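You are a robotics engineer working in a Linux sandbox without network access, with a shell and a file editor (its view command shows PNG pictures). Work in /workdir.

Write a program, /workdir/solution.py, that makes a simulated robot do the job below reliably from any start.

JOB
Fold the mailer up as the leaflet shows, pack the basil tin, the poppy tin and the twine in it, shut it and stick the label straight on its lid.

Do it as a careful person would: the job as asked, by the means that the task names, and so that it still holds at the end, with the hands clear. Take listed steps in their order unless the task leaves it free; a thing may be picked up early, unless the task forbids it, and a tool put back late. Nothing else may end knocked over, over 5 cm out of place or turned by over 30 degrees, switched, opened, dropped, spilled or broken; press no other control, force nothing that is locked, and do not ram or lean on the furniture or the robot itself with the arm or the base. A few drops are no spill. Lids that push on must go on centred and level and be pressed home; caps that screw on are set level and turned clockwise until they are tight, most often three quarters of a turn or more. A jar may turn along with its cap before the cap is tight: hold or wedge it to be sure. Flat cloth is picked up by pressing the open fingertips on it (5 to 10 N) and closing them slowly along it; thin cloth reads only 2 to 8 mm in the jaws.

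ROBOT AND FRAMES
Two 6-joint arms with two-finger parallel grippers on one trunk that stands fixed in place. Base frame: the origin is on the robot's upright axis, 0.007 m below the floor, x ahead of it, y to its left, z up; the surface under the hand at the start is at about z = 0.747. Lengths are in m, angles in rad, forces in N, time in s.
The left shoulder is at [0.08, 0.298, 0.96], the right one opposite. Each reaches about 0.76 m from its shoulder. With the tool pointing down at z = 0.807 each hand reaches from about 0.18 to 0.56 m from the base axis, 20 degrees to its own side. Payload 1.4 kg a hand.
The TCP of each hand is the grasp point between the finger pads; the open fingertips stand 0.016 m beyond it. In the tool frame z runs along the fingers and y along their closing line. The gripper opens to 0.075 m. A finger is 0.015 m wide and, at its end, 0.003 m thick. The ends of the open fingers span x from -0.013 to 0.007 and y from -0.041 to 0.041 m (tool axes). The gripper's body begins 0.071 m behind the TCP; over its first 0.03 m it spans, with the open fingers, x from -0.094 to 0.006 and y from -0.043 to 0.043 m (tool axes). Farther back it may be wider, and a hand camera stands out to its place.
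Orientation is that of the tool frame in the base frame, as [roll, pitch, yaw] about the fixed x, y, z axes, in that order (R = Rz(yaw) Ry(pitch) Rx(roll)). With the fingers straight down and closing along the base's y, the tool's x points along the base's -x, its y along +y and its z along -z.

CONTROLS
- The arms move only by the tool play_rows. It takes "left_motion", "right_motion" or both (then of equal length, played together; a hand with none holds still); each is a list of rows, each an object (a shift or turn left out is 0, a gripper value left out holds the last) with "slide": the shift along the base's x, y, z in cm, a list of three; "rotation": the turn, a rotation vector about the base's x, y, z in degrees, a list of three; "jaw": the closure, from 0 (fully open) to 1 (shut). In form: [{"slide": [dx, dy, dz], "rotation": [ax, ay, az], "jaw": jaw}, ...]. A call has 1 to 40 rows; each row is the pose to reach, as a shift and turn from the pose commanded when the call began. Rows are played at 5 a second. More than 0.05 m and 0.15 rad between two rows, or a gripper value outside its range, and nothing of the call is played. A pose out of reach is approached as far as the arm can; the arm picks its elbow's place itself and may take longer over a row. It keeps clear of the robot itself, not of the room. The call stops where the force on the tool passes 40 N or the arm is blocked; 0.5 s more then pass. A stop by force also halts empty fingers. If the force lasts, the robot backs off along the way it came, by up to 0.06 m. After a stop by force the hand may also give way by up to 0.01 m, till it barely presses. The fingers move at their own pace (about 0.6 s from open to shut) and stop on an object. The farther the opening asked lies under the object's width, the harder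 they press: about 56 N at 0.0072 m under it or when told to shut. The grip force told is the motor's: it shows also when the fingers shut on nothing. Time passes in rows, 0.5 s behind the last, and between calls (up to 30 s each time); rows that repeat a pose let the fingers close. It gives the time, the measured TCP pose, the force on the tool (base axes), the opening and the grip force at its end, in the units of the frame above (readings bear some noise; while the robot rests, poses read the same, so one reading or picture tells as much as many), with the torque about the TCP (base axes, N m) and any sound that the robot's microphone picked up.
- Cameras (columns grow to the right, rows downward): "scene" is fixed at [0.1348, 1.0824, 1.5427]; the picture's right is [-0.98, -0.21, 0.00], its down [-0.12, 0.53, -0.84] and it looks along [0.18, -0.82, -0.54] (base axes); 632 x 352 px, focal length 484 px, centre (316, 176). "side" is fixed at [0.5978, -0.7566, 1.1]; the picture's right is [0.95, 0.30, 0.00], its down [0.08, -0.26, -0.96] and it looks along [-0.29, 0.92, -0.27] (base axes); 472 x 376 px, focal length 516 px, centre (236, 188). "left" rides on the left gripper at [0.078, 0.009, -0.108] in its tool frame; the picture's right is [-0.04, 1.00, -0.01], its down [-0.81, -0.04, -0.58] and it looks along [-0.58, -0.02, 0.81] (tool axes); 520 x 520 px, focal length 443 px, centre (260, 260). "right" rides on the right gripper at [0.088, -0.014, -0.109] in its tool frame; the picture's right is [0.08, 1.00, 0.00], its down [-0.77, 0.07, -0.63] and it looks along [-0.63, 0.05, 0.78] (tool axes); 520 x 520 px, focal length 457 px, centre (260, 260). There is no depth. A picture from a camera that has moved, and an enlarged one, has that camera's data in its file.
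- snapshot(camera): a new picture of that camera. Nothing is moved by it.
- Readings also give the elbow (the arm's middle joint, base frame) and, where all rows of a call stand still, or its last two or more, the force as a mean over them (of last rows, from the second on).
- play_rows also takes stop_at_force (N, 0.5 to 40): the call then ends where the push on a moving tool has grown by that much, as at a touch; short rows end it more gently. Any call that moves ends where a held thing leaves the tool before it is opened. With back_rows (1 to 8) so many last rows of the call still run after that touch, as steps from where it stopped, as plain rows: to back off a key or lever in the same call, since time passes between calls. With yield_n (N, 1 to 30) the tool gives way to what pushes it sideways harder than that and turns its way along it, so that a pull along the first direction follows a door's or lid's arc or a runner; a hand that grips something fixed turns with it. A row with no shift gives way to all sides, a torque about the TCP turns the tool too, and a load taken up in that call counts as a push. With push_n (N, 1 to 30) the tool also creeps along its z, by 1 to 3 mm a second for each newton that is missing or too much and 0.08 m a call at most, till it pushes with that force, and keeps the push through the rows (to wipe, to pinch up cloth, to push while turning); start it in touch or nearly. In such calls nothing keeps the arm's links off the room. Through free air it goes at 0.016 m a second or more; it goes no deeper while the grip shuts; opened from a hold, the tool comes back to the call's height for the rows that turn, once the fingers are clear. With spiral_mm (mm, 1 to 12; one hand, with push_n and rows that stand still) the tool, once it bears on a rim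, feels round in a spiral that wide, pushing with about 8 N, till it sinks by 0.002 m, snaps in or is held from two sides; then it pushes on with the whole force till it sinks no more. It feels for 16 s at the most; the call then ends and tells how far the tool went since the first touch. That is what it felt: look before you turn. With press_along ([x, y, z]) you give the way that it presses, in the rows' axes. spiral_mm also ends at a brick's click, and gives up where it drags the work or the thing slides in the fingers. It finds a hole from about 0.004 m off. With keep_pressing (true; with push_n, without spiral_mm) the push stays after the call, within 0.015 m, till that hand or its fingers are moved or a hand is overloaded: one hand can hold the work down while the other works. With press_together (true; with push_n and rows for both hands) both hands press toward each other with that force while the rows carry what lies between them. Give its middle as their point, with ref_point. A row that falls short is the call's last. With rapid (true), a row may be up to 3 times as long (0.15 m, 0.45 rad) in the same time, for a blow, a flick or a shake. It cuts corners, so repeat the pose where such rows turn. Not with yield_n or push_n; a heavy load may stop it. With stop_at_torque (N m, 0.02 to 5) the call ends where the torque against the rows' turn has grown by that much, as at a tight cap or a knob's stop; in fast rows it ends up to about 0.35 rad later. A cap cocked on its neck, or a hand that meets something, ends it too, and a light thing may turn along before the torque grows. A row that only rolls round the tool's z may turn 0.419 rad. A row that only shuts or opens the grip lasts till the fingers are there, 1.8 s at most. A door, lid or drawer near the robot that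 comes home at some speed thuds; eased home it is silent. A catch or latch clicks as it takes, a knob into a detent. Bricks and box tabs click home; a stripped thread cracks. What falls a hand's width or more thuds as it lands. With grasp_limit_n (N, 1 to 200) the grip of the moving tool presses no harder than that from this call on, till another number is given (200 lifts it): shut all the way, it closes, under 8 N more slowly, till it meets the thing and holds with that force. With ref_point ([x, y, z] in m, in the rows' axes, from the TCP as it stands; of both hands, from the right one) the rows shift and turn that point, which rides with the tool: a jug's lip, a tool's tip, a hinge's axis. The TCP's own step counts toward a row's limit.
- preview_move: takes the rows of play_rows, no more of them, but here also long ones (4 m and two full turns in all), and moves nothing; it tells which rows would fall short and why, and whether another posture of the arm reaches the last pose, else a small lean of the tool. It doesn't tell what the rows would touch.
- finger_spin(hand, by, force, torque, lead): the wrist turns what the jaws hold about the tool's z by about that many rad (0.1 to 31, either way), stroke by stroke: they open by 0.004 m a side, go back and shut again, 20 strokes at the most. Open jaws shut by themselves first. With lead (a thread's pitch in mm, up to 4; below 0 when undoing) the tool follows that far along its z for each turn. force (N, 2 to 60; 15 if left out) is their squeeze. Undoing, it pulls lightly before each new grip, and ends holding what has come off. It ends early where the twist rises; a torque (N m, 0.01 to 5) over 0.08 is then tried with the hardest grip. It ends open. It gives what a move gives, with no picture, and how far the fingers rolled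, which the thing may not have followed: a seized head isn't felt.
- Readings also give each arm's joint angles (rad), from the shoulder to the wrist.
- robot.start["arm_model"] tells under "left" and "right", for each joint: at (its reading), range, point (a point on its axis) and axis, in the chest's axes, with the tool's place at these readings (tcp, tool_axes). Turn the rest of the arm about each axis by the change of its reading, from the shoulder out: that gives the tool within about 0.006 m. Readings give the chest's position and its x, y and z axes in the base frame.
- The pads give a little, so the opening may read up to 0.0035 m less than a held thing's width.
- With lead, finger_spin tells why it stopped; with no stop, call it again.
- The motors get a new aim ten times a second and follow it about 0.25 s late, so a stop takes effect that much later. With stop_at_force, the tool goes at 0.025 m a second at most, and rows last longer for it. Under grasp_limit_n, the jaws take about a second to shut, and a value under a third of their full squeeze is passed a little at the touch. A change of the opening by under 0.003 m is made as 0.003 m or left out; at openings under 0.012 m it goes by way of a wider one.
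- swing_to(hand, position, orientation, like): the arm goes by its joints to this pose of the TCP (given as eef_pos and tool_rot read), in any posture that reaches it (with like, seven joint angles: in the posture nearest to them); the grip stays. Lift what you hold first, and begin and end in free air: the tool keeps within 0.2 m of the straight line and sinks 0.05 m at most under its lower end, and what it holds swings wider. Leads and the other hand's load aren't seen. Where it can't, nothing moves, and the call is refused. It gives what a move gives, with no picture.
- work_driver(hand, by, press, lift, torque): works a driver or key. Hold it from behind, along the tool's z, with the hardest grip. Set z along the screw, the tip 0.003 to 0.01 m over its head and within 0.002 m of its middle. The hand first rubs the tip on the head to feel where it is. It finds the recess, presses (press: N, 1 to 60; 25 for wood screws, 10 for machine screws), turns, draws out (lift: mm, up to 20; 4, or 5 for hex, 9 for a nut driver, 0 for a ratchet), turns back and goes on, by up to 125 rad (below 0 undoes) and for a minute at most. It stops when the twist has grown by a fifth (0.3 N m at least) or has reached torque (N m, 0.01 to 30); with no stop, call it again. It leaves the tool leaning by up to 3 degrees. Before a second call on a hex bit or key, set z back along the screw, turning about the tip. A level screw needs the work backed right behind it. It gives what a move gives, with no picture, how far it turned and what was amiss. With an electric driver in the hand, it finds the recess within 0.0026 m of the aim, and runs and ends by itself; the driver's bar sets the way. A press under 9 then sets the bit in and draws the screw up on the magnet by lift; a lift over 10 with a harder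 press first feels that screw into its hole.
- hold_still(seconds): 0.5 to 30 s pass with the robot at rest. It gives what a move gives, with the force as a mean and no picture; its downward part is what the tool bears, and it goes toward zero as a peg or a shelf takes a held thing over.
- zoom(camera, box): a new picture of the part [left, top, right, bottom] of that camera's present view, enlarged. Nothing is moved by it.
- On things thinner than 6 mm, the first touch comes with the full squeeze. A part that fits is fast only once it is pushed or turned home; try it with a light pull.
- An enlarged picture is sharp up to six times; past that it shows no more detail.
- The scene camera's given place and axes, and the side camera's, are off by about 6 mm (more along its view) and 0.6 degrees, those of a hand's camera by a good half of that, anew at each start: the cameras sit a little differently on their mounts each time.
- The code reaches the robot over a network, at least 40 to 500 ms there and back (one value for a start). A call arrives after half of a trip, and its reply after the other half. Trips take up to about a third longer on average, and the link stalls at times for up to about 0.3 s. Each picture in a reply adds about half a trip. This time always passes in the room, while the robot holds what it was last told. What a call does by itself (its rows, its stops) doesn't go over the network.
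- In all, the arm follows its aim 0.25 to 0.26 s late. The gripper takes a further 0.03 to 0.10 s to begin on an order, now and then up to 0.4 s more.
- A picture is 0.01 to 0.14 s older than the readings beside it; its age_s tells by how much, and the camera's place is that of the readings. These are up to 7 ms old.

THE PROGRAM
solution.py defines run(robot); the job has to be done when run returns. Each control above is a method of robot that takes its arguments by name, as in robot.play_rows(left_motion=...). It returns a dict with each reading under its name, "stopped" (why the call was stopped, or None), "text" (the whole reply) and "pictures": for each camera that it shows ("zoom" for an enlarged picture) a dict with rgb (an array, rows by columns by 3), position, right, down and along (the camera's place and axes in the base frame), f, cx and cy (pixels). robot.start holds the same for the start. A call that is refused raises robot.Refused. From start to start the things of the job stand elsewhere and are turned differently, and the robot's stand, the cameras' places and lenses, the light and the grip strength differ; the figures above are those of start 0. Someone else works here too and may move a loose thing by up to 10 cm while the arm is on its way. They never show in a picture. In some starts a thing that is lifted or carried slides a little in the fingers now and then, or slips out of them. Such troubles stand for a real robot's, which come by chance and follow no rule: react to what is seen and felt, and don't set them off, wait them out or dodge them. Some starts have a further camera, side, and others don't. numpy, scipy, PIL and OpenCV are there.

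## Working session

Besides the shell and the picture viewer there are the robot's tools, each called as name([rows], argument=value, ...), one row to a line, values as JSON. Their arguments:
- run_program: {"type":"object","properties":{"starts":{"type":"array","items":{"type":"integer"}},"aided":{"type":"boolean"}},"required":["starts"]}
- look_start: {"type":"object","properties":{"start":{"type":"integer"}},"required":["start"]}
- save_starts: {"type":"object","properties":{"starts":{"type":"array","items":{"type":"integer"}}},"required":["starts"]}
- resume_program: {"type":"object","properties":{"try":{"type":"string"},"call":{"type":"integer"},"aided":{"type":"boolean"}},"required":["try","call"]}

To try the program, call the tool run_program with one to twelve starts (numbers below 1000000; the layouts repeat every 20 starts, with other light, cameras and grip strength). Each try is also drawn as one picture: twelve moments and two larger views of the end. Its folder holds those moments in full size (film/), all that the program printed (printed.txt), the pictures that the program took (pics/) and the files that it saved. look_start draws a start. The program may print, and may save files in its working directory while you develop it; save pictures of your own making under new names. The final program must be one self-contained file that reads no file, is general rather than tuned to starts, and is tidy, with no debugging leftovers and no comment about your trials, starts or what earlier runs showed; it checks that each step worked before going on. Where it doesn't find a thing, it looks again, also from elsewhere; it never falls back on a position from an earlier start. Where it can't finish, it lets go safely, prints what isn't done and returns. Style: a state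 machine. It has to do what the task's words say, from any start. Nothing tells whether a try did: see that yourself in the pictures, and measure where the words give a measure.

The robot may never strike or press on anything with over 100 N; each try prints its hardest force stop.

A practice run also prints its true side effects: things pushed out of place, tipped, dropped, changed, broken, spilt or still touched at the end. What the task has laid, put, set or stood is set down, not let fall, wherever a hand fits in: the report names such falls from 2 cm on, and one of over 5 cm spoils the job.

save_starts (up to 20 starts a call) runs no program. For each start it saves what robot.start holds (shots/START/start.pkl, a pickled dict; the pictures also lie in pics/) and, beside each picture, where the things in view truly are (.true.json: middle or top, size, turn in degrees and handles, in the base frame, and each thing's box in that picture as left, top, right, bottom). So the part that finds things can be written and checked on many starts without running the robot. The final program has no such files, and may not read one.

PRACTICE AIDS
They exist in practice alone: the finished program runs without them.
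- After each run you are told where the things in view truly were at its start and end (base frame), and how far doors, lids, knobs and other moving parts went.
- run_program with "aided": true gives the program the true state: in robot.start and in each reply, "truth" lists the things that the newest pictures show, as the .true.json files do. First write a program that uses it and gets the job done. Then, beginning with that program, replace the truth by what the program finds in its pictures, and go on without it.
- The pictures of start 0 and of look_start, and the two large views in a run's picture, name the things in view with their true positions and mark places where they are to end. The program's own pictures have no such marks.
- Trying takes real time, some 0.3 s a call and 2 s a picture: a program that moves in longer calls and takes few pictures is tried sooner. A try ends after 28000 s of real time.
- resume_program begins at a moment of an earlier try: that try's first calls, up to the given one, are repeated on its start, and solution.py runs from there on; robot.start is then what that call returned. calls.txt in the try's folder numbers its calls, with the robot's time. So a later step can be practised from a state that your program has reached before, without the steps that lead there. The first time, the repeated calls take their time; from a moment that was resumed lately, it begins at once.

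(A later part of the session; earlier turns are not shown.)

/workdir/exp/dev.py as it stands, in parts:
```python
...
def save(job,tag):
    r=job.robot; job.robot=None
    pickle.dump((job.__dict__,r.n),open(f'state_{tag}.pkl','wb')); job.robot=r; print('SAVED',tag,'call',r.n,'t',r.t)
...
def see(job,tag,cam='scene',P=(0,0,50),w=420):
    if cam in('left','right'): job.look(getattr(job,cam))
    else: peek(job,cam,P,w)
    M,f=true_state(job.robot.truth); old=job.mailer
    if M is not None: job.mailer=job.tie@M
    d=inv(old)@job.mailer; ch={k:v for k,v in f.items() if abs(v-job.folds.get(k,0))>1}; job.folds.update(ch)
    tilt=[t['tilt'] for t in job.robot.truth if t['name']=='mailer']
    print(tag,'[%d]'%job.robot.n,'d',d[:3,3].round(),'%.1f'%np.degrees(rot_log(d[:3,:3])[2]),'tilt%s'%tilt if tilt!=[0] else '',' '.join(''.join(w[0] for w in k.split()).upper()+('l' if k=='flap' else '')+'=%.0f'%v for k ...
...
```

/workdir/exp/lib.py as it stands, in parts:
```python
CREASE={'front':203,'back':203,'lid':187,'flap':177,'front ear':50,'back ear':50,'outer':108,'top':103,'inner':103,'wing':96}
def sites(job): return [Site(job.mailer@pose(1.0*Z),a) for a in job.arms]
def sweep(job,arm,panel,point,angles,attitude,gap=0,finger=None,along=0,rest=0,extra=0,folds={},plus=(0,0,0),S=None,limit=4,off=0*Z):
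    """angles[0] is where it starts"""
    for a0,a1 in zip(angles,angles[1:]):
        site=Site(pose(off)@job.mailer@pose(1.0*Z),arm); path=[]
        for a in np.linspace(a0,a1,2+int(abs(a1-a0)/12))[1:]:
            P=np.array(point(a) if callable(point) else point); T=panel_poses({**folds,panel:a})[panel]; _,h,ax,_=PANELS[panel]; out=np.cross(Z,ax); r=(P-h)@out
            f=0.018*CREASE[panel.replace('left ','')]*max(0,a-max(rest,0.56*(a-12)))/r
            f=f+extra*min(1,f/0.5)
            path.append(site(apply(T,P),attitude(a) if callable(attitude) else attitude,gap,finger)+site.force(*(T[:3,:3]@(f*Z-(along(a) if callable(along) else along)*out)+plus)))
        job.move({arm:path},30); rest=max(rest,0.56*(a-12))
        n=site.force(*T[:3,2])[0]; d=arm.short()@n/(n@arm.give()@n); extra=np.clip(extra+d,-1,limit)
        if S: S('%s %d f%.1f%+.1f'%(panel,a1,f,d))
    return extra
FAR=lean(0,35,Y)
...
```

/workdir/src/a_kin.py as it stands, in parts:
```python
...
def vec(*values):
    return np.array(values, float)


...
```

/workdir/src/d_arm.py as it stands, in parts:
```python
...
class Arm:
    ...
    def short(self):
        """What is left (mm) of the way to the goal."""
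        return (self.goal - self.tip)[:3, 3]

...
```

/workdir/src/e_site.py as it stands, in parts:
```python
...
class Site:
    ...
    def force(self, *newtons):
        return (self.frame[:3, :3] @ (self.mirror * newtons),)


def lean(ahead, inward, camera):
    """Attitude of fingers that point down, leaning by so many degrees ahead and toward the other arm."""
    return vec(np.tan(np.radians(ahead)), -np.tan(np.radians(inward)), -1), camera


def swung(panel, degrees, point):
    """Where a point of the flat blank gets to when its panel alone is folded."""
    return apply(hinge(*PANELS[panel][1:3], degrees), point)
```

View /workdir/v/a.png

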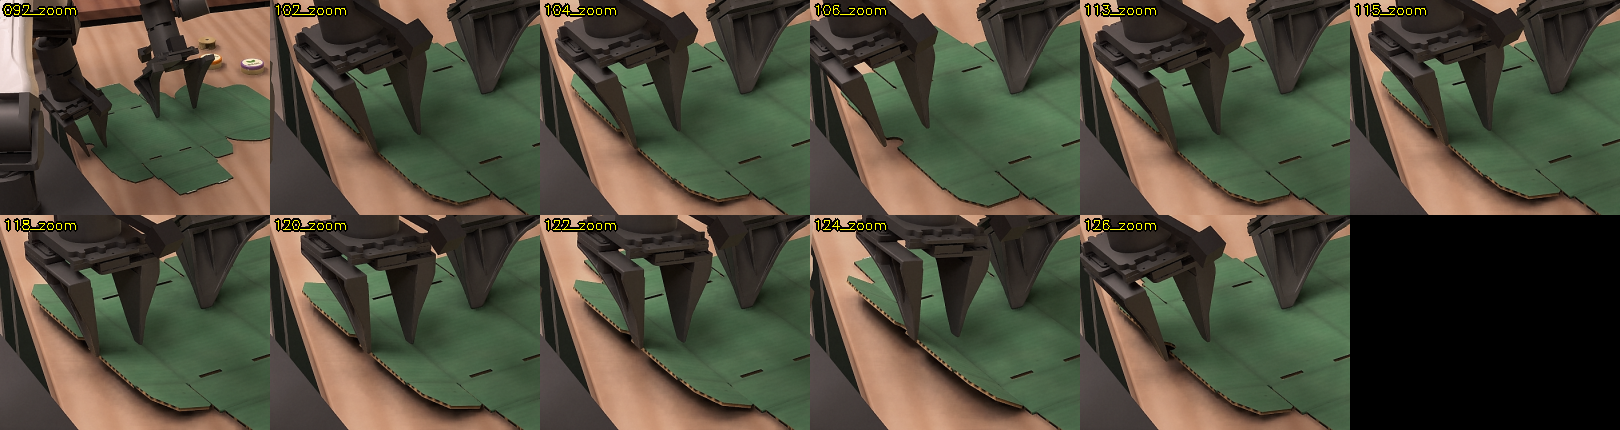

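```bash
cd /workdir && python3 - <<'E'
s=open('exp/lib.py').read()
s=s.replace("CREASE={'front':203,'back':203,'lid':187,'flap':177,'front ear':50,'back ear':50,'outer':108,'top':103,'inner':103,'wing':96}","CREASE={'front':210,'back':210,'lid':190,'flap':180,'front ear':40,'back ear':40,'outer':90,'top':90,'inner':90,'wing':80}")
s=s.replace("f=0.018*CREASE[panel.replace('left ','')]*max(0,a-max(rest,0.56*(a-12)))/r","f=CREASE[panel.replace('left ','')]*np.interp(a,(rest,rest/0.56+12),(0,1))/r")
open('exp/lib.py','w').write(s)
E
cat > exp/e11.py <<'E'
STATE='/workdir/runs/036_start11/state_pried.pkl'
def steps(job):
    R,L=job.arms; r,l=sites(job); mv=job.move; S=lambda t: see(job,t,'side',(10,0,60),440)
    y=35; att=lean(15,15,Y); hold=lean(0,35,-X)
    mv({R:[0*Z,r((36,25,15),hold),r((30,50,15),hold)]},100)
    mv({L:[l((-116,y,6),att,30,-X)]*2,R:[r((30,50,3),hold),-22*Z]},60)
    depth=11; P=lambda a:(-108.7+depth*np.sin(np.radians(min(90,a+15))),y,-1.5-depth*np.cos(np.radians(min(90,a+15))))
    sweep(job,L,'front',P,(14,15,40,70,100,125,140,155),att,30,-X,rest=12,along=lambda a:np.interp(a,(30,70,130,160),(6,2.5,1.5,0)),S=S,limit=8)
    sweep(job,L,'front',P,(150,70),att,30,-X,rest=85); r,l=sites(job)
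    mv({L:[l((-80,y,80),att,30,-X)]},80); S('free'); save(job,'front')
    hold=lean(0,30,Y); wing='left wing'; off=0*Z; rel=lambda: -job.mailer[:3,:3].T@L.short()
    pry=lambda p,t=10: l(p+off,lean(20,t,-X),45,Y)
    mv({R:[0*Z,r((40,50,40),lean(0,35,-X)),r((130,50,20),hold,75)],L:[l((-40,130,100),lean(10,10,vec(-1,1,0))),pry((120,146,80)),pry((168,146,20))]},150)
    mv({R:[r((130,50,4),hold,75),-14*Z],L:[pry((168,145,0)),-2*Z]},30); off=rel()*Z
    mv({L:[pry((168,139.3,0))+l.force(0,-6,-2),l.force(0,-6,0)],R:[r.force(0,-3,-14)]*2},20); print(rel(),off)
    sweep(job,L,wing,(168,139.3,0),(0,15,30),lambda a:lean(20,10-0.5*a,-X),45,Y,along=6,S=S,off=off-L.short())
    mv({L:[0*Z,pry(swung(wing,30,(168,153,-1)),-5)],R:[-14*Z,0*Z]},40); r,l=sites(job)
    hook=lean(0,58,-X); hold=lean(0,35,Y)
    mv({L:[l((165,160,30),hook)]*2+[l((165,160,15),hook)],R:[r((130,50,25),hold,0),r((-5,40,25),hold),r((-5,40,10),hold)]},120)
    mv({R:[r((-5,40,4),hold),-20*Z,-20*Z],L:[l((165,148,0),hook),l((160,108,-0.5),hook),l((126,103,-0.5),hook)]},30); S('at root')
    sweep(job,L,'back',(126,103,-4),(0,25,50,78),hook,extra=0.5,plus=(0,-1,0),S=S)
    sweep(job,L,'back',(126,103,-4),(75,28),hook,rest=36)
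    mv({R:[0*Z,r((-5,40,20),hold),r((0,188,20),FAR),75]},100)
    mv({R:[r((0,188,4),FAR,75),-24*Z],L:[l(swung('back',28,(117,90,-10)),hook),l(swung('back',28,(116,76,-10)),hook)]},30); S('under')
    e=sweep(job,L,'back',(116,76,-7),(28,60,90,115,140,152,160),hook,rest=36,along=lambda a:np.interp(a,(30,60,130,160),(0,2.5,2.5,0)),S=S,limit=10)
    sweep(job,L,'back',(116,76,-7),(150,70),hook,rest=85); r,l=sites(job)
    mv({L:[l((100,180,60),hook)]},80); S('free'); save(job,'back')
E
./dry e11
```

```text
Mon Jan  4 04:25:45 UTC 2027
   move 1 l hands=15 cam-finger table=-8
front 15 f0. | front 40 f4. | front 70 f4. | front 100 f4 | front 125 f4 | front 140 f4 | front 155 f4 | free |    move 12 lr table=-1
[0. 0. 0.] [0. 0. 0.]
left wing 15 | left wing 30 |    move 17 rl table=7Traceback (most recent call last):
  File "<stdin>", line 6, in <module>
  File "<string>", line 900, in steps
  File "<string>", line 607, in move
Trouble: the right arm can't reach [ 569. -149.  775.] None
```

resume_program(try="036_start11", call=99, aided=true)

```text
start 11: the program crashed; ended at 218 s after 13 calls; force stops 1, the hardest at 40 N; side effects: post mailer front is still touched; picture: runs/037_start11/film.png
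truly, at the start (base frame, m): mailer middle [0.361, -0.058, 0.743], turned -74.0 degrees; basil tin middle [0.692, 0.145, 0.751], turned -6.0 degrees; mailer inside top [0.365, -0.057, 0.744], turned -74.0 degrees; poppy tin middle [0.63, 0.215, 0.751], turned 133.0 degrees; twine middle [0.678, 0.315, 0.751], turned 63.0 degrees; label middle [0.569, -0.436, 0.816], turned -69.0 degrees; mailer right outer wall middle [0.398, -0.184, 0.743], turned to -0.0 degrees (shut 90.0, open 0.0); mailer right front ear middle [0.319, -0.2, 0.743], turned to -0.0 degrees (shut 90.0, open 0.0); mailer right wall top middle [0.406, -0.214, 0.743], turned to 0.0 degrees (shut 90.0, open 0.0); mailer right inner wall middle [0.415, -0.243, 0.743], turned to 0.0 degrees (shut 90.0, open 0.0); mailer front wall middle [0.283, -0.081, 0.743], turned to -0.0 degrees (shut 90.0, open 0.0); mailer right back ear middle [0.472, -0.154, 0.743], turned to 0.0 degrees (shut 90.0, open 0.0); mailer back wall middle [0.439, -0.035, 0.743], turned to -0.0 degrees (shut 90.0, open 0.0); mailer right lid wing middle [0.548, -0.12, 0.743], turned to 0.0 degrees (shut 90.0, open 0.0); mailer lid middle [0.516, -0.013, 0.743], turned to -0.0 degrees (shut 90.0, open 0.0); mailer left front ear middle [0.249, 0.037, 0.743], turned to -0.0 degrees (shut 90.0, open 0.0)
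truly, at the end (base frame, m): mailer middle [0.467, 0.027, 0.743], turned -49.0 degrees; basil tin middle [0.72, 0.173, 0.751], turned -26.0 degrees; mailer inside top [0.47, 0.03, 0.745], turned -49.0 degrees; poppy tin middle [0.645, 0.259, 0.751], turned 106.0 degrees; twine middle [0.678, 0.315, 0.751], turned 63.0 degrees; label middle [0.569, -0.436, 0.816], turned -69.0 degrees; mailer front wall middle [0.406, -0.026, 0.75], turned to 14.6 degrees (shut 90.0, open 0.0); mailer left outer wall middle [0.381, 0.126, 0.743], turned to 0.3 degrees (shut 90.0, open 0.0); mailer left back ear middle [0.446, 0.173, 0.743], turned to 0.2 degrees (shut 90.0, open 0.0); mailer back wall middle [0.529, 0.081, 0.743], turned to -0.1 degrees (shut 90.0, open 0.0); mailer right front ear middle [0.488, -0.118, 0.749], turned to 0.0 degrees (shut 90.0, open 0.0); mailer left wall top middle [0.361, 0.149, 0.743], turned to 0.0 degrees (shut 90.0, open 0.0); mailer left front ear middle [0.326, 0.068, 0.749], turned to 0.0 degrees (shut 90.0, open 0.0); mailer left inner wall middle [0.341, 0.172, 0.744], turned to 0.0 degrees (shut 90.0, open 0.0); mailer right outer wall middle [0.553, -0.071, 0.743], turned to 0.1 degrees (shut 90.0, open 0.0); mailer left lid wing middle [0.516, 0.218, 0.743], turned to 0.0 degrees (shut 90.0, open 0.0)
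truly, parts that move: mailer right outer wall turns from 90 (shut) to 0 (open) degrees: -0 at the start, -0 to 0.2 on the way, 0.1 at the end; mailer right front ear turns from 90 (shut) to 0 (open) degrees: -0 at the start, -0 to -0 on the way, 0 at the end; mailer right wall top turns from 90 (shut) to 0 (open) degrees: 0 at the start, 0 to 0 on the way, 0 at the end; mailer right inner wall turns from 90 (shut) to 0 (open) degrees: 0 at the start, 0 to 0 on the way, 0 at the end; mailer front wall turns from 90 (shut) to 0 (open) degrees: -0 at the start, -0 to 50.9 on the way, 14.6 at the end; mailer right back ear turns from 90 (shut) to 0 (open) degrees: 0 at the start, 0 to 0 on the way, 0 at the end; mailer back wall turns from 90 (shut) to 0 (open) degrees: -0 at the start, -0.1 to 1.2 on the way, -0.1 at the end; mailer right lid wing turns from 90 (shut) to 0 (open) degrees: 0 at the start, 0 to 0 on the way, 0 at the end
front 15 f0.6-0.2 [103] d [ 0. -1. -0.] 0.1  F=9 B=0 | l[25 56 -2]F[ 2 -2 23] r[-92 -31   8]F[-10  -3   3]
front 40 f4.4+0.2 [105] d [6. 1. 0.] 2.4  F=29 | l[25 56 -2]F[ 1 -1 25] r[-87 -32  26]F[-7  0 -4]
front 70 f4.9+1.3 [107] d [10. -2.  0.] 5.1  F=43 | l[23 57 -2]F[ 2 -1 25] r[-80 -31  38]F[-10  -1   0]
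front 100 f6.2+3.2 [109] d [12. -3. -0.] 5.8  F=51 | l[24 58 -2]F[ 3 -1 24] r[-73 -30  42]F[-13   0   5]
front 125 f9.4+4.2 [111] d [28. -0. -0.] 11.6  F=23 | l[22 61 -2]F[ 5  1 25] r[-90 -28  20]F[-14   1   5]
  [112] ['stops so far: 1, the hardest at 40 N', 'stopped in row 8 (left hand): the force on the tool passed its limit at 40 N (the readings are from after the stop); the commanded pose is now the measured one']
Traceback (most recent call last):
  File "solution.py", line 860, in run
    steps(job)
    ~~~~~^^^^^
  File "solution.py", line 889, in steps
    sweep(job,L,'front',P,(14,15,40,70,100,125,140,155),att,30,-X,rest=12,along=lambda a:np.interp(a,(30,70,130,160),(6,2.5,1.5,0)),S=S,limit=8)
    ~~~~~^^^^^^^^^^^^^^^^^^^^^^^^^^^^^^^^^^^^^^^^^^^^^^^^^^^^^^^^^^^^^^^^^^^^^^^^^^^^^^^^^^^^^^^^^^^^^^^^^^^^^^^^^^^^^^^^^^^^^^^^^^^^^^^^^^^^^^^
  File "solution.py", line 872, in sweep
    job.move({arm:path},30); rest=max(rest,0.56*(a-12))
    ~~~~~~~~^^^^^^^^^^^^^^^
  File "solution.py", line 618, in move
    self.play(aims, **options)
    ~~~~~~~~~^^^^^^^^^^^^^^^^^
  File "solution.py", line 579, in play
    raise Trouble(f"a move ended early: {reply['stopped'] or 'out of reach'}")
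<run_path>.Trouble: a move ended early: stopped in row 8 (left hand): the force on the tool passed its limit at 40 N (the readings are from after the stop); the commanded pose is now the measured one
```

```bash
cd /workdir && ./last 8 220
```

```text
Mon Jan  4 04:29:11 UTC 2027
runs/037_start11
```

View /workdir/v/a.png

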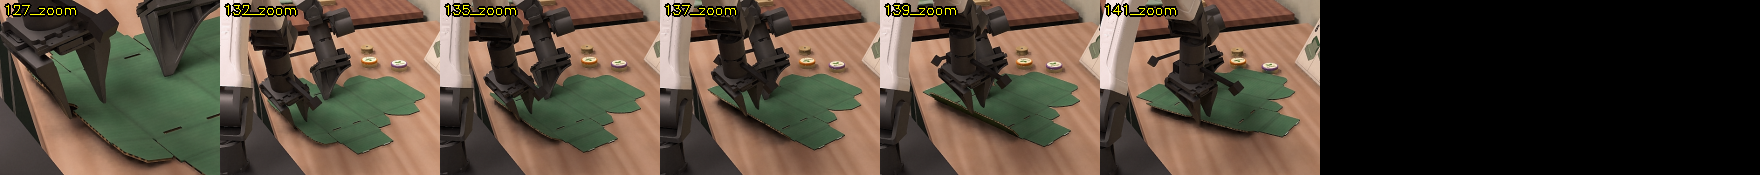

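```bash
cd /workdir && ls && wc -l src/*.py exp/*.py && cat src/a_kin.py src/b_model.py
```

```text
__pycache__
dry
exp
last
mk
pics
runs
shots
solution.py
src
start0
tools
v
  140 src/a_kin.py
   82 src/b_model.py
  176 src/c_vision.py
  257 src/d_arm.py
   41 src/e_site.py
   55 src/f_job.py
  109 exp/dev.py
   37 exp/e1.py
   16 exp/e10.py
   27 exp/e11.py
   17 exp/e12.py
   19 exp/e13.py
   14 exp/e2.py
   17 exp/e3.py
   28 exp/e4.py
   29 exp/e5.py
   20 exp/e6.py
   24 exp/e7.py
    9 exp/e8.py
   21 exp/e9.py
   21 exp/lib.py
 1159 total
import cv2
import numpy as np
from scipy.spatial.transform import Rotation

X, Y, Z = np.eye(3)


# ---------------------------------------------------------------- geometry

def vec(*values):
    return np.array(values, float)


def unit(v):
    return v / np.linalg.norm(v, axis=-1, keepdims=True)


def rotvec(v):
    """Rotation matrix of a rotation vector in rad."""
    return cv2.Rodrigues(np.asarray(v, float))[0]


def rot(axis, degrees):
    return rotvec(np.radians(degrees) * np.asarray(axis))


def rot_log(R):
    return Rotation.from_matrix(R).as_rotvec()


def pose(p=(0, 0, 0), R=np.eye(3)):
    T = np.eye(4)
    T[:3, :3], T[:3, 3] = R, p
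    return T


def inv(T):
    return pose(-T[:3, :3].T @ T[:3, 3], T[:3, :3].T)


def apply(T, points):
    return np.asarray(points, float) @ T[:3, :3].T + T[:3, 3]


def nudge(v):
    """Small pose from a shift (mm) and a rotation vector (rad)."""
    return pose(v[:3], rotvec(v[3:6]))


def hinge(point, axis, degrees):
    R = rot(axis, degrees)
    return pose(point - R @ point, R)


def blend(A, B, t):
    turn = rot_log(A[:3, :3].T @ B[:3, :3])
    return pose(A[:3, 3] + t * (B[:3, 3] - A[:3, 3]), A[:3, :3] @ rotvec(t * turn))


def apart(A, B):
    """Distance (mm) and angle (rad) between two poses."""
    return np.linalg.norm(A[:3, 3] - B[:3, 3]), np.linalg.norm(rot_log(A[:3, :3].T @ B[:3, :3]))


# -------------------------------------------------------------- kinematics

class Chain:
    """Kinematics of one arm. Joints: yaw, shoulder, elbow, wrist pitch, wrist swing, roll."""

    OFFSET, UPPER, FORE, CRANK, WRIST = 20.0, 264.0, 252.24, 0.2402, 74.0
    TCP = vec(44.0, 0.0, 166.3)
    MASSES = vec(0, 1.47, 0.98, 0.47, 0.4, 0.7)
    USED = [0, 1, 3, 4, 5, 6]
    ZERO = vec(0, 0, 0, 0, np.pi / 2, 0)

    def __init__(self, model, chest):
        mirror = np.sign(model["axis"][0][2])
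        self.signs = vec(mirror, 1, 1, 1, mirror, mirror)
        self.base = 1000 * (vec(*model["point"][0][:2], model["point"][1][2]) + chest)
        ends = np.array([self.joints(end) for end in np.array(model["range"]).T])
        self.low, self.high = ends.min(0), ends.max(0)
        self.low[2] = self.CRANK + 0.15

    def joints(self, reading):
        return (np.asarray(reading)[self.USED] - self.ZERO) * self.signs

    def frames(self, q):
        """Tool pose, and a point on each joint's axis with that axis."""
        heading = rotvec(q[0] * Z)
        out, across = heading[:, 0], heading[:, 1]

        def link(length, angle):
            return length * (np.sin(angle) * out + np.cos(angle) * Z)

        shoulder = self.base + self.OFFSET * out
        elbow = shoulder + link(self.UPPER, q[1])
        wrist = elbow + link(self.FORE, q[1] + q[2] - self.CRANK)
        centre = wrist + link(self.WRIST, q[1:4].sum())
        pitched = heading @ rotvec(q[1:4].sum() * Y)
        R = pitched @ rotvec(q[4] * X) @ rotvec(q[5] * Z)
        points = np.array([self.base, shoulder, elbow, wrist, centre, centre])
        axes = np.array([Z, across, across, across, pitched[:, 0], R[:, 2]])
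        return pose(centre + R @ self.TCP, R), points, axes

    def forward(self, q):
        return self.frames(q)[0]

    def jacobian(self, q):
        T, points, axes = self.frames(q)
        return np.vstack([np.cross(axes, T[:3, 3] - points).T, axes.T])

    def load(self, q):
        """Rough torque (N m) that the arm's own weight puts on each joint."""
        T, points, axes = self.frames(q)
        centres = np.vstack([points[0], (points[1:4] + points[2:5]) / 2, points[4], points[4] + 80 * T[:3, 2]])
        levers = np.einsum("jk,jkc->jc", np.triu(np.tile(self.MASSES, (6, 1))), centres - points[:, None])
        return np.sum(np.cross(levers, -0.00981 * Z) * axes, 1)

    def inverse(self, T):
        """Elbow-up joint angles of a tool pose, or None where it is too far or too near."""
        centre = T[:3, 3] - T[:3, :3] @ self.TCP - self.base
        yaw = np.arctan2(centre[1], centre[0])
        R = rotvec(-yaw * Z) @ T[:3, :3]
        pitch = np.arctan2(R[0, 2], R[2, 2]) % (2 * np.pi)
        swing, roll = -np.arcsin(np.clip(R[1, 2], -1, 1)), np.arctan2(R[1, 0], R[1, 1])
        out = np.hypot(*centre[:2]) - self.OFFSET - self.WRIST * np.sin(pitch)
        up = centre[2] - self.WRIST * np.cos(pitch)
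        cosine = (out ** 2 + up ** 2 - self.UPPER ** 2 - self.FORE ** 2) / (2 * self.UPPER * self.FORE)
        if abs(cosine) > 1:
            return None
        bend = np.arccos(cosine)
        shoulder = np.arctan2(out, up) - np.arctan2(self.FORE * np.sin(bend), self.UPPER + self.FORE * cosine)
        elbow = bend + self.CRANK
        return vec(yaw, shoulder, elbow, pitch - shoulder - elbow, swing, roll)

    def margin(self, q):
        """How far (rad) the nearest joint stays from its stop."""
        return min((q - self.low).min(), (self.high - q).min())


# ------------------------------------------------------- the mailer's shape
# Mailer frame: origin in the middle of the floor panel, x toward the lid, y to the left; mm.

CARD = 3.0


def mirrored(half):
    return half + [(x, -y) for x, y in half[::-1] if y]


def mailer_panels():
    """Each panel's parent, a point and the axis of its crease, and its outline in the flat blank."""
    panels = {
        "floor": (None, None, None, mirrored([(-54, 103.3), (54, 103.3)])),
        "front": ("floor", -54 * X, Y, mirrored([(-97.7, 0), (-99.2, 5.5), (-103.2, 9.5), (-108.7, 11),
                                                  (-108.7, 101.6), (-54, 101.6)])),
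        "back": ("floor", 54 * X, -Y, mirrored([(54, 101.6), (109.5, 101.6)])),
        "lid": ("back", 108.8 * X, -Y, mirrored([(109.5, 93.6), (214.5, 93.6)])),
        "flap": ("lid", 213 * X, -Y, mirrored([(214.5, 88.4), (241.5, 88.4), (249.9, 86.7), (257.1, 82),
                                               (261.8, 74.8), (263.5, 66.4)])),
    }
    ear = [(57.3, 101.6), (57.3, 146.3), (62.3, 151.3), (90.8, 151.3), (105.2, 126.5), (106.8, 101.6)]
    wing = [(111.8, 93.6), (113.2, 100), (117.5, 108.5), (124, 116.5), (133, 124), (144, 131.8), (156.3, 139.3),
            (191.7, 139.3), (207.8, 93.6)]
    for side, s in (("left", 1), ("right", -1)):
        for name, parent, crease, outline in (
                ("front ear", "front", 100, [(-x, y) for x, y in ear]),
                ("back ear", "back", 100, ear),
                ("outer", "floor", 103.3, [(-55.5, 103.3), (-55.5, 159.8), (55.5, 159.8), (55.5, 103.3)]),
                ("top", side + " outer", 158.3, [(-51.5, 159.8), (-51.5, 165.1), (51.5, 165.1), (51.5, 159.8)]),
                ("inner", side + " top", 165.1, [(-51.5, 165.1), (-48.8, 219.3), (48.8, 219.3), (51.5, 165.1)]),
                ("wing", "lid", 92.3, wing)):
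            panels[f"{side} {name}"] = (parent, s * crease * Y, s * X, [(x, s * y) for x, y in outline])
    return panels


PANELS = mailer_panels()


def panel_poses(folds):
    """Pose of each panel in the mailer frame, from the fold angles in degrees."""
    poses = {}
    for name, (parent, point, axis, _) in PANELS.items():
        poses[name] = poses[parent] @ hinge(point, axis, folds.get(name, 0)) if parent else np.eye(4)
    return poses


def within(outline, points):
    """Which of the points lie inside the polygon."""
    x, y = points[..., 0], points[..., 1]
    inside = np.zeros(x.shape, bool)
    for (x0, y0), (x1, y1) in zip(outline, np.roll(outline, -1, 0)):
        if y0 != y1:
            inside ^= ((y0 > y) != (y1 > y)) & (x < x0 + (y - y0) * (x1 - x0) / (y1 - y0))
    return inside


def rim(outline, step):
    """Points along a polygon, with their outward normals."""
    points, normals = [], []
    corners = np.c_[np.array(outline, float), np.zeros(len(outline))]
    for a, b in zip(corners, np.roll(corners, -1, 0)):
        count = max(1, round(np.linalg.norm(b - a) / step))
        normal = unit(np.cross(b - a, Z))
        if within(outline, (a + b) / 2 + 0.1 * normal):
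            normal = -normal
        points += [a + (b - a) * (k + 0.5) / count for k in range(count)]
        normals += [normal] * count
    return np.array(points), np.array(normals)


def cut_edges(step):
    """Points along the blank's cut edges, their outward normals and their panels."""
    parts = []
    for name, panel in PANELS.items():
        points, normals = rim(panel[3], step)
        joined = np.any([within(other[3], points + reach * normals)
                         for other in PANELS.values() for reach in (0.5, 3)], axis=0)
        parts.append((points[~joined], normals[~joined], np.full((~joined).sum(), name)))
    return [np.concatenate(column) for column in zip(*parts)]
```

```bash
cd /workdir && cat src/d_arm.py src/e_site.py src/f_job.py
```

```text
# -------------------------------------------------------------------- arms

OPEN = 75.0
TIP = pose(16 * Z)


class Trouble(Exception):
    """A step did not work."""


def pointing(fingers, camera):
    """Hand orientation from the way the fingers point and the side on which the camera stands out."""
    z = unit(np.asarray(fingers, float))
    y = unit(np.cross(z, camera))
    return np.array([np.cross(y, z), y, z]).T


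class Arm:
    """One arm: what it was told, what it reads, and where its fingertips truly are."""

    # Errors of the readings: base pose, joint zeros, sag per torque, joint scale, camera mount, lens.
    BASE, ZERO, SAG, SCALE, MOUNT, LENS = (slice(6 * k, 6 * k + 6) for k in range(6))
    SPREAD = np.r_[15, 15, 15, 0.015, 0.015, 0.02, 0.01, 0.02, 0.02, 0.05, 0.03, 0.06,
                   1e-6, 0.001, 0.001, 0.01, 0.008, 1e-6, [0.005] * 6, 3, 3, 3, [0.005] * 3, 0.008, 0.004, 0.004]
    PLAY = vec(3.5, 2.0, 1.2, 1.1, 2.2, 1.3) / 1000
    STIFFNESS = vec(80, 80, 80, 10, 10, 10)
    push, turned, lost = np.zeros(3), None, False
    MIDDLE = vec(0, 0.8, 1.5, 0.6, 0, 0)

    def __init__(self, side, start):
        self.side, self.sign = side, 1 if side == "left" else -1
        self.chain = Chain(start["arm_model"][side], np.array(start["chest position"]))
        self.errors = np.zeros(len(self.SPREAD))
        self.friction, self.bias = vec(6.5, 27, 16, 18, 17, 15) / 1000, vec(0, -4.5, -1.5, 0, 0, 0) / 1000
        self.aim = self.read_pose(start)
        self.way, self.gap_aim = np.zeros(6), 1000 * start[side + "_finger_gap"]
        self.mount, self.sights, self.fingers = None, [], []
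        self.update(start)
        self.goal = self.tip

    def read_pose(self, reply):
        turn = Rotation.from_euler("xyz", reply[self.side + "_tool_rot"]).as_matrix()
        return pose(1000 * np.array(reply[self.side + "_eef_pos"]), turn)

    def update(self, reply):
        self.read = self.read_pose(reply)
        self.q = self.chain.joints(reply[self.side + "_joint angles"])
        finer, aimed = self.chain.inverse(self.read), self.chain.inverse(self.aim)
        if finer is not None and np.abs(finer - self.q).max() < 0.01:
            self.q = finer
        self.lag = np.zeros(6) if aimed is None else aimed - self.q
        self.slack = np.clip((self.lag - self.bias) / self.friction, -1, 1)
        self.gap = 1000 * reply[self.side + "_finger_gap"]
        self.force = np.array(reply[self.side + "_ft_force"])

    def joint_errors(self, q, slack, errors):
        return (errors[self.ZERO] + errors[self.SAG] * self.chain.load(q) + errors[self.SCALE] * (q - self.MIDDLE)
                - self.PLAY * slack)

    def tip_at(self, q, slack, errors):
        true = self.chain.forward(q + self.joint_errors(q, slack, errors))
        return self.base_error(errors) @ true @ TIP

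    def base_error(self, errors):
        return pose(self.chain.base) @ nudge(errors[self.BASE]) @ pose(-self.chain.base)

    @property
    def tip(self):
        return self.tip_at(self.q, self.slack, self.errors)

    def joints_for(self, tip):
        """The readings at which the fingertips truly stand at this pose."""
        true = self.chain.inverse(inv(self.base_error(self.errors)) @ tip @ inv(TIP))
        if true is None:
            return None
        return true - self.joint_errors(true - self.errors[self.ZERO], 0, self.errors)

    def margin(self, tip):
        q = self.joints_for(tip)
        return -1.0 if q is None else self.chain.margin(q)

    def drag(self, q):
        """How far each moving joint trails its aim."""
        return self.friction + vec(0, 0.002 * (abs(self.chain.load(q)[1]) - 9), 0, 0, 0, 0)

    def levers(self, q):
        J = self.chain.jacobian(q)
        return J[:3] + np.cross(J[3:].T, TIP[2, 3] * J[3:, 5]).T

    def bend(self, q):
        """Matrix of how far (rad) the joints yield to a newton on the fingertips."""
        return (self.levers(q) / self.STIFFNESS).T / 1000

    def lead(self, q, way, push):
        """The aim that brings the joints to q against their friction and play, with the fingertips pushing."""
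        return q + way * (self.drag(q) + self.PLAY) + self.bias + self.bend(q) @ push

    def give(self):
        """Matrix of how far (mm) the fingertips yield to a newton."""
        return self.levers(self.q) @ self.bend(self.q)

    def short(self):
        """What is left (mm) of the way to the goal."""
        return (self.goal - self.tip)[:3, 3]

    def place_camera(self, picture):
        """Corrects a picture's pose and lens by what is known of this arm's errors."""
        self.mount = inv(self.read @ TIP) @ picture.told
        picture.pose = self.tip @ self.mount @ nudge(self.errors[self.MOUNT])
        self.lens = picture.f, picture.centre
        zoom, *shift = self.errors[self.LENS]
        picture.f, picture.centre = picture.f * (1 + zoom), picture.centre + picture.f * np.array(shift)

    def pixel_misfit(self, matches, camera, errors):
        points, pixels, normals = matches
        local, (zoom, *shift), (f, centre) = apply(inv(camera), points), errors[self.LENS], self.lens
        return np.sum((centre + f * ((1 + zoom) * local[:, :2] / local[:, 2:] + shift) - pixels) * normals, 1)

    def add_sight(self, matches, camera):
        """Keeps matches between known points and pixels, allowing for a little unmodelled error at each pose."""
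        matches = [column[::len(column) // 100 + 1] for column in matches]
        r = self.pixel_misfit(matches, camera, self.errors)
        J = np.array([self.pixel_misfit(matches, camera @ nudge(v), self.errors) - r
                      for v in np.diag(np.repeat([0.5, 0.0015], 3))]).T
        noise = np.diag(0.7 ** 2 + 2 * r ** 2) + J @ J.T
        self.sights.append((self.q, self.slack, matches, np.linalg.inv(np.linalg.cholesky(noise))))

    def calibrate(self):
        def misfit(errors):
            mount = self.mount @ nudge(errors[self.MOUNT])
            return np.concatenate(
                [self.pixel_misfit(matches, mount, errors) for matches in self.fingers]
                + [white @ self.pixel_misfit(matches, self.tip_at(q, slack, errors) @ mount, errors)
                   for q, slack, matches, white in self.sights])

        self.errors, _ = gauss_newton(misfit, self.errors, self.SPREAD, 2, 50)
        self.errors, _ = gauss_newton(misfit, self.errors, self.SPREAD, 1, 3)
        self.goal = self.tip


class Body:
    """Both arms and the cameras."""

    def __init__(self, robot):
        self.robot = robot
        self.left, self.right = self.arms = Arm("left", robot.start), Arm("right", robot.start)
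        self.card_green = {"left": 0.3, "right": 0.3, "scene": 0.3}
        self.scene_error = np.eye(4)
        self.scene_view = Picture(robot.snapshot(camera="scene")["pictures"]["scene"])
        self.heard = ""

    def note(self, reply):
        for arm in self.arms:
            arm.update(reply)
        self.heard += str(reply.get("sound", ""))
        self.reply = reply

    def play(self, aims, **options):
        """Plays lists of (joint aim, gap), one for each arm that moves, as rows."""
        rows = [{arm: (arm.aim, arm.gap_aim) for arm in aims}]
        for step in zip(*aims.values()):
            last = rows[-1]
            ends = {arm: (arm.chain.forward(np.clip(q, arm.chain.low + 0.01, arm.chain.high - 0.01)), gap)
                    for arm, (q, gap) in zip(aims, step)}
            parts = 1 + int(max(max(np.divide(apart(last[arm][0], ends[arm][0]), (49, 0.147))) for arm in aims))
            rows += [{arm: (blend(last[arm][0], end, (k + 1) / parts), gap) for arm, (end, gap) in ends.items()}
                     for k in range(parts)]
        for first in range(1, len(rows), 40):
            chunk = rows[first:first + 40]
            motions = {arm.side + "_motion": [
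                {"slide": ((T[:3, 3] - arm.aim[:3, 3]) / 10).tolist(),
                 "rotation": np.degrees(rot_log(T[:3, :3] @ arm.aim[:3, :3].T)).tolist(),
                 "jaw": float(np.clip(1 - gap / OPEN, 0, 1))} for T, gap in (row[arm] for row in chunk)] for arm in aims}
            reply = self.robot.play_rows(**motions, **options)
            for arm in aims:
                arm.aim, arm.gap_aim = chunk[-1][arm]
            self.note(reply)
            if reply["stopped"] or "out of reach" in reply["text"]:
                for arm in aims:
                    arm.aim, arm.goal, arm.push, arm.turned, arm.lost = arm.read, arm.tip, np.zeros(3), None, True
                raise Trouble(f"a move ended early: {reply['stopped'] or 'out of reach'}")

    def regain(self, arm):
        """After a call that ended early the commanded pose is unknown; a swing to a given pose settles it."""
        if arm.lost:
            self.note(self.robot.swing_to(hand=arm.side, position=(arm.aim[:3, 3] / 1000).tolist(),
                                          orientation=Rotation.from_matrix(arm.aim[:3, :3]).as_euler("xyz").tolist()))
            arm.lost = False

    def move(self, paths, speed=60.0, **options):
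        """Moves one or both arms in step. A waypoint gives any of: fingertip pose, gap, force to push with."""
        aims = {arm: [] for arm in paths}
        last = {arm: [arm.gap_aim, arm.push, arm.goal] for arm in paths}
        turned = {arm: arm.q - arm.PLAY * arm.slack if arm.turned is None else arm.turned for arm in paths}
        ways = {arm: arm.way for arm in paths}
        for step in zip(*paths.values()):
            ends, count = {arm: list(last[arm]) for arm in paths}, 1
            for arm, waypoint in zip(paths, step):
                for part in waypoint if isinstance(waypoint, tuple) else [waypoint]:
                    ends[arm][np.ndim(part)] = part
                (gap0, push0, T0), (gap, push, T) = last[arm], ends[arm]
                change = (*apart(T0, T), abs(gap - gap0), np.linalg.norm(push - push0))
                count = max(count, 1 + int(max(change / vec(speed / 5, min(0.13, speed / 500), 20, speed / 20))))
            for arm in paths:
                (gap0, push0, T0), (gap, push, T) = last[arm], ends[arm]
                for t in np.arange(1, count + 1) / count:
                    q = arm.joints_for(blend(T0, T, t))
                    if q is None or arm.chain.margin(q) < -0.12:
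                        raise Trouble(f"the {arm.side} arm can't reach {T[:3, 3].round()} {q}")
                    moved = np.abs(q - turned[arm]) > 0.002
                    ways[arm] = np.where(moved, np.sign(q - turned[arm]), ways[arm])
                    turned[arm] = np.where(moved, q, turned[arm])
                    if T is T0:
                        strain = arm.bend(q) @ (push - push0)
                        ways[arm] = np.where(np.abs(strain) > arm.friction, np.sign(strain), ways[arm])
                    aims[arm].append((arm.lead(q, ways[arm], push0 + t * (push - push0)), gap0 + t * (gap - gap0)))
            last = ends
        for arm in paths:
            (_, arm.push, arm.goal), arm.way, arm.turned = last[arm], ways[arm], turned[arm]
        self.play(aims, **options)

    def settle(self, *arms, tolerance=1.2, tries=3):
        """Takes out what friction left of the last move; for hands in free air."""
        for _ in range(tries):
            aims = {}
            for arm in arms:
                if apart(arm.tip, arm.goal)[0] > tolerance:
                    q = arm.joints_for(arm.goal)
                    short = q - (arm.q - arm.PLAY * arm.slack)
                    back = short * arm.way < -0.003
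                    arm.way = np.where(back, -arm.way, arm.way)
                    aims[arm] = [(np.where(back, arm.lead(q, arm.way, arm.push), arm.q + arm.lag + short), arm.gap_aim)] * 2
            if not aims:
                return
            self.play(aims)

    def look(self, arm):
        data = self.robot.snapshot(camera=arm.side)["pictures"][arm.side]
        picture = Picture(data, self.card_green[arm.side])
        arm.place_camera(picture)
        return picture

    def overview(self, points=None):
        """A picture from the scene camera, enlarged about the given points."""
        self.scene_view.pose = self.scene_view.told @ self.scene_error
        if points is None:
            data = self.robot.snapshot(camera="scene")["pictures"]["scene"]
        else:
            pixels = self.scene_view.project(points)
            low = np.clip(pixels.min(0) - 4, 0, self.scene_view.size - 30)
            high = np.clip(pixels.max(0) + 4, low + 30, self.scene_view.size)
            data = self.robot.zoom(camera="scene", box=[int(v) for v in (*low, *high)])["pictures"]["zoom"]
        picture = Picture(data, self.card_green["scene"])
        picture.pose = picture.told @ self.scene_error
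        return picture


# ------------------------------------------------------------ hand placing

def hand_shape(gap):
    """Balls (x, y, z, radius) that outline a hand, in the frame of its fingertips."""
    balls = []
    for back in (0, 8, 15, 22, 32, 42, 50, 57, 69):
        reach = np.interp(back, (0, 22, 42, 57), (7, 29, 55, 94))
        thick = np.interp(back, (0, 27, 69), (1.6, 6.5, 23.7))
        balls += [(x, s * (gap / 2 + y), -back, 0) for x in np.linspace(6.5, -reach, 2 + back // 12)
                  for y in (0, thick) for s in (1, -1)]
    balls += [(x, y, -92, 12) for x in np.linspace(-82, -6, 5) for y in np.linspace(-31, 31, 4)]
    balls += [(-44, 0, z, 33) for z in (-125, -150)] + [(-44, 0, -182, 42)]
    return np.array(balls + [(x, 0, -124, 8) for x in (10, 30, 50)] + [(85, 0, -124, 25)])


class Site:
    """Hand poses about a frame, written for the left hand and mirrored for the right one."""

    def __init__(self, frame, arm):
        self.frame, self.mirror = frame, vec(1, arm.sign, 1)

    def __call__(self, point, attitude, gap=0.0, finger=None):
        """Waypoint with the fingertips' middle at the point, or the tip of the finger that lies toward `finger`."""
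        R = pointing(*(self.mirror * way for way in attitude))
        aside = 0 if finger is None else np.sign(R[:, 1] @ (self.mirror * finger)) * gap / 2
        return self.frame @ pose(self.mirror * point - aside * R[:, 1], R), gap

    def force(self, *newtons):
        return (self.frame[:3, :3] @ (self.mirror * newtons),)


def lean(ahead, inward, camera):
    """Attitude of fingers that point down, leaning by so many degrees ahead and toward the other arm."""
    return vec(np.tan(np.radians(ahead)), -np.tan(np.radians(inward)), -1), camera


def swung(panel, degrees, point):
    """Where a point of the flat blank gets to when its panel alone is folded."""
    return apply(hinge(*PANELS[panel][1:3], degrees), point)


# --------------------------------------------------------------------- job

class Job(Body):
    def rest_pose(self, arm):
        return pose((230, arm.sign * 430, 1000), pointing(-Z, (-1, -0.6 * arm.sign, 0)))

    def find_mailer(self):
        self.move({arm: [(self.rest_pose(arm), OPEN)] for arm in self.arms}, 200)
        self.mailer, score = find_blank(self.overview(), 742.0)
        picture = self.overview(apply(self.mailer, 1.15 * BLANK_RIM[0]))
        picture.card_green = self.card_green["scene"] = card_green_at(picture, self.mailer)
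        camera, _, (points, pixels, normals), share = sight_blank(picture, inv(self.mailer) @ picture.pose, 30, 0.03)

        def level(v):
            return self.mailer @ pose(v[:3], rotvec(v[3] * Z))

        def misfit(v):
            return np.sum((picture.project(apply(level(v), points), picture.told @ nudge(v[4:])) - pixels) * normals, 1)

        spread = np.r_[50, 50, 15, 0.2, [4] * 3, [0.007] * 3]
        v, _ = gauss_newton(misfit, np.zeros(10), spread, 3, 100)
        v, _ = gauss_newton(misfit, v, spread, 3)
        print('scene',score,share,len(points),v,np.median(abs(misfit(v))))
        self.mailer, self.scene_error = level(v), nudge(v[4:])

    def calibrate(self):
        # tip position in the mailer frame, the lean of the fingers (ahead, inward), the camera's bearing, gap
        views = [((30, 80, 170), 10, 0, 0, OPEN), ((40, 90, 120), 0, 0, 0, 0), ((30, 130, 80), 0, 45, -70, 0),
                 ((60, 130, 70), 10, 35, 40, OPEN), ((0, 120, 70), 0, 0, 60, 0), ((-40, 110, 60), 0, 0, -90, 0),
                 ((-40, 40, 70), 25, 20, -40, 0), ((130, 100, 80), 35, 10, -20, 0), ((150, 90, 90), 0, 15, -120, 0),
                 ((40, 110, 80), -25, 35, -120, 0)]
        for arm in self.arms:
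            s = arm.sign
            for (x, y, z), ahead, inward, bearing, gap in views:
                fingers = (np.tan(np.radians(ahead)), -s * np.tan(np.radians(inward)), -1)
                tip = self.mailer @ pose((x, s * y, z), pointing(fingers, rot(Z, s * bearing) @ -X))
                if min(arm.margin(blend(arm.goal, tip, t)) for t in (0.25, 0.5, 0.75, 1)) < 0.03:
                    print('skip', end=' ')
                    continue
                self.move({arm: [(tip, gap), gap, gap, gap]}, 200)
                picture = self.look(arm)
                if not arm.sights:
                    picture.card_green = self.card_green[arm.side] = card_green_at(picture, self.mailer)
                if len(arm.fingers) < 4:
                    arm.fingers.append(finger_edges(picture, arm.mount @ nudge(arm.errors[arm.MOUNT]), gap))
                sight = sight_blank(picture, inv(self.mailer) @ picture.pose)
                before = arm.tip
                if sight and sight[3] > 0.5:
                    points, pixels, normals = sight[2]
                    arm.add_sight((apply(self.mailer, points), pixels, normals), self.mailer @ sight[0])
                    arm.calibrate()
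                print(sight and (((self.mailer @ sight[0] @ inv(arm.mount @ nudge(arm.errors[arm.MOUNT])) - arm.tip)[:3, 3] ** 2).sum() ** .5).round(1), end=' ')
            self.move({arm: [self.rest_pose(arm)]}, 200)
```

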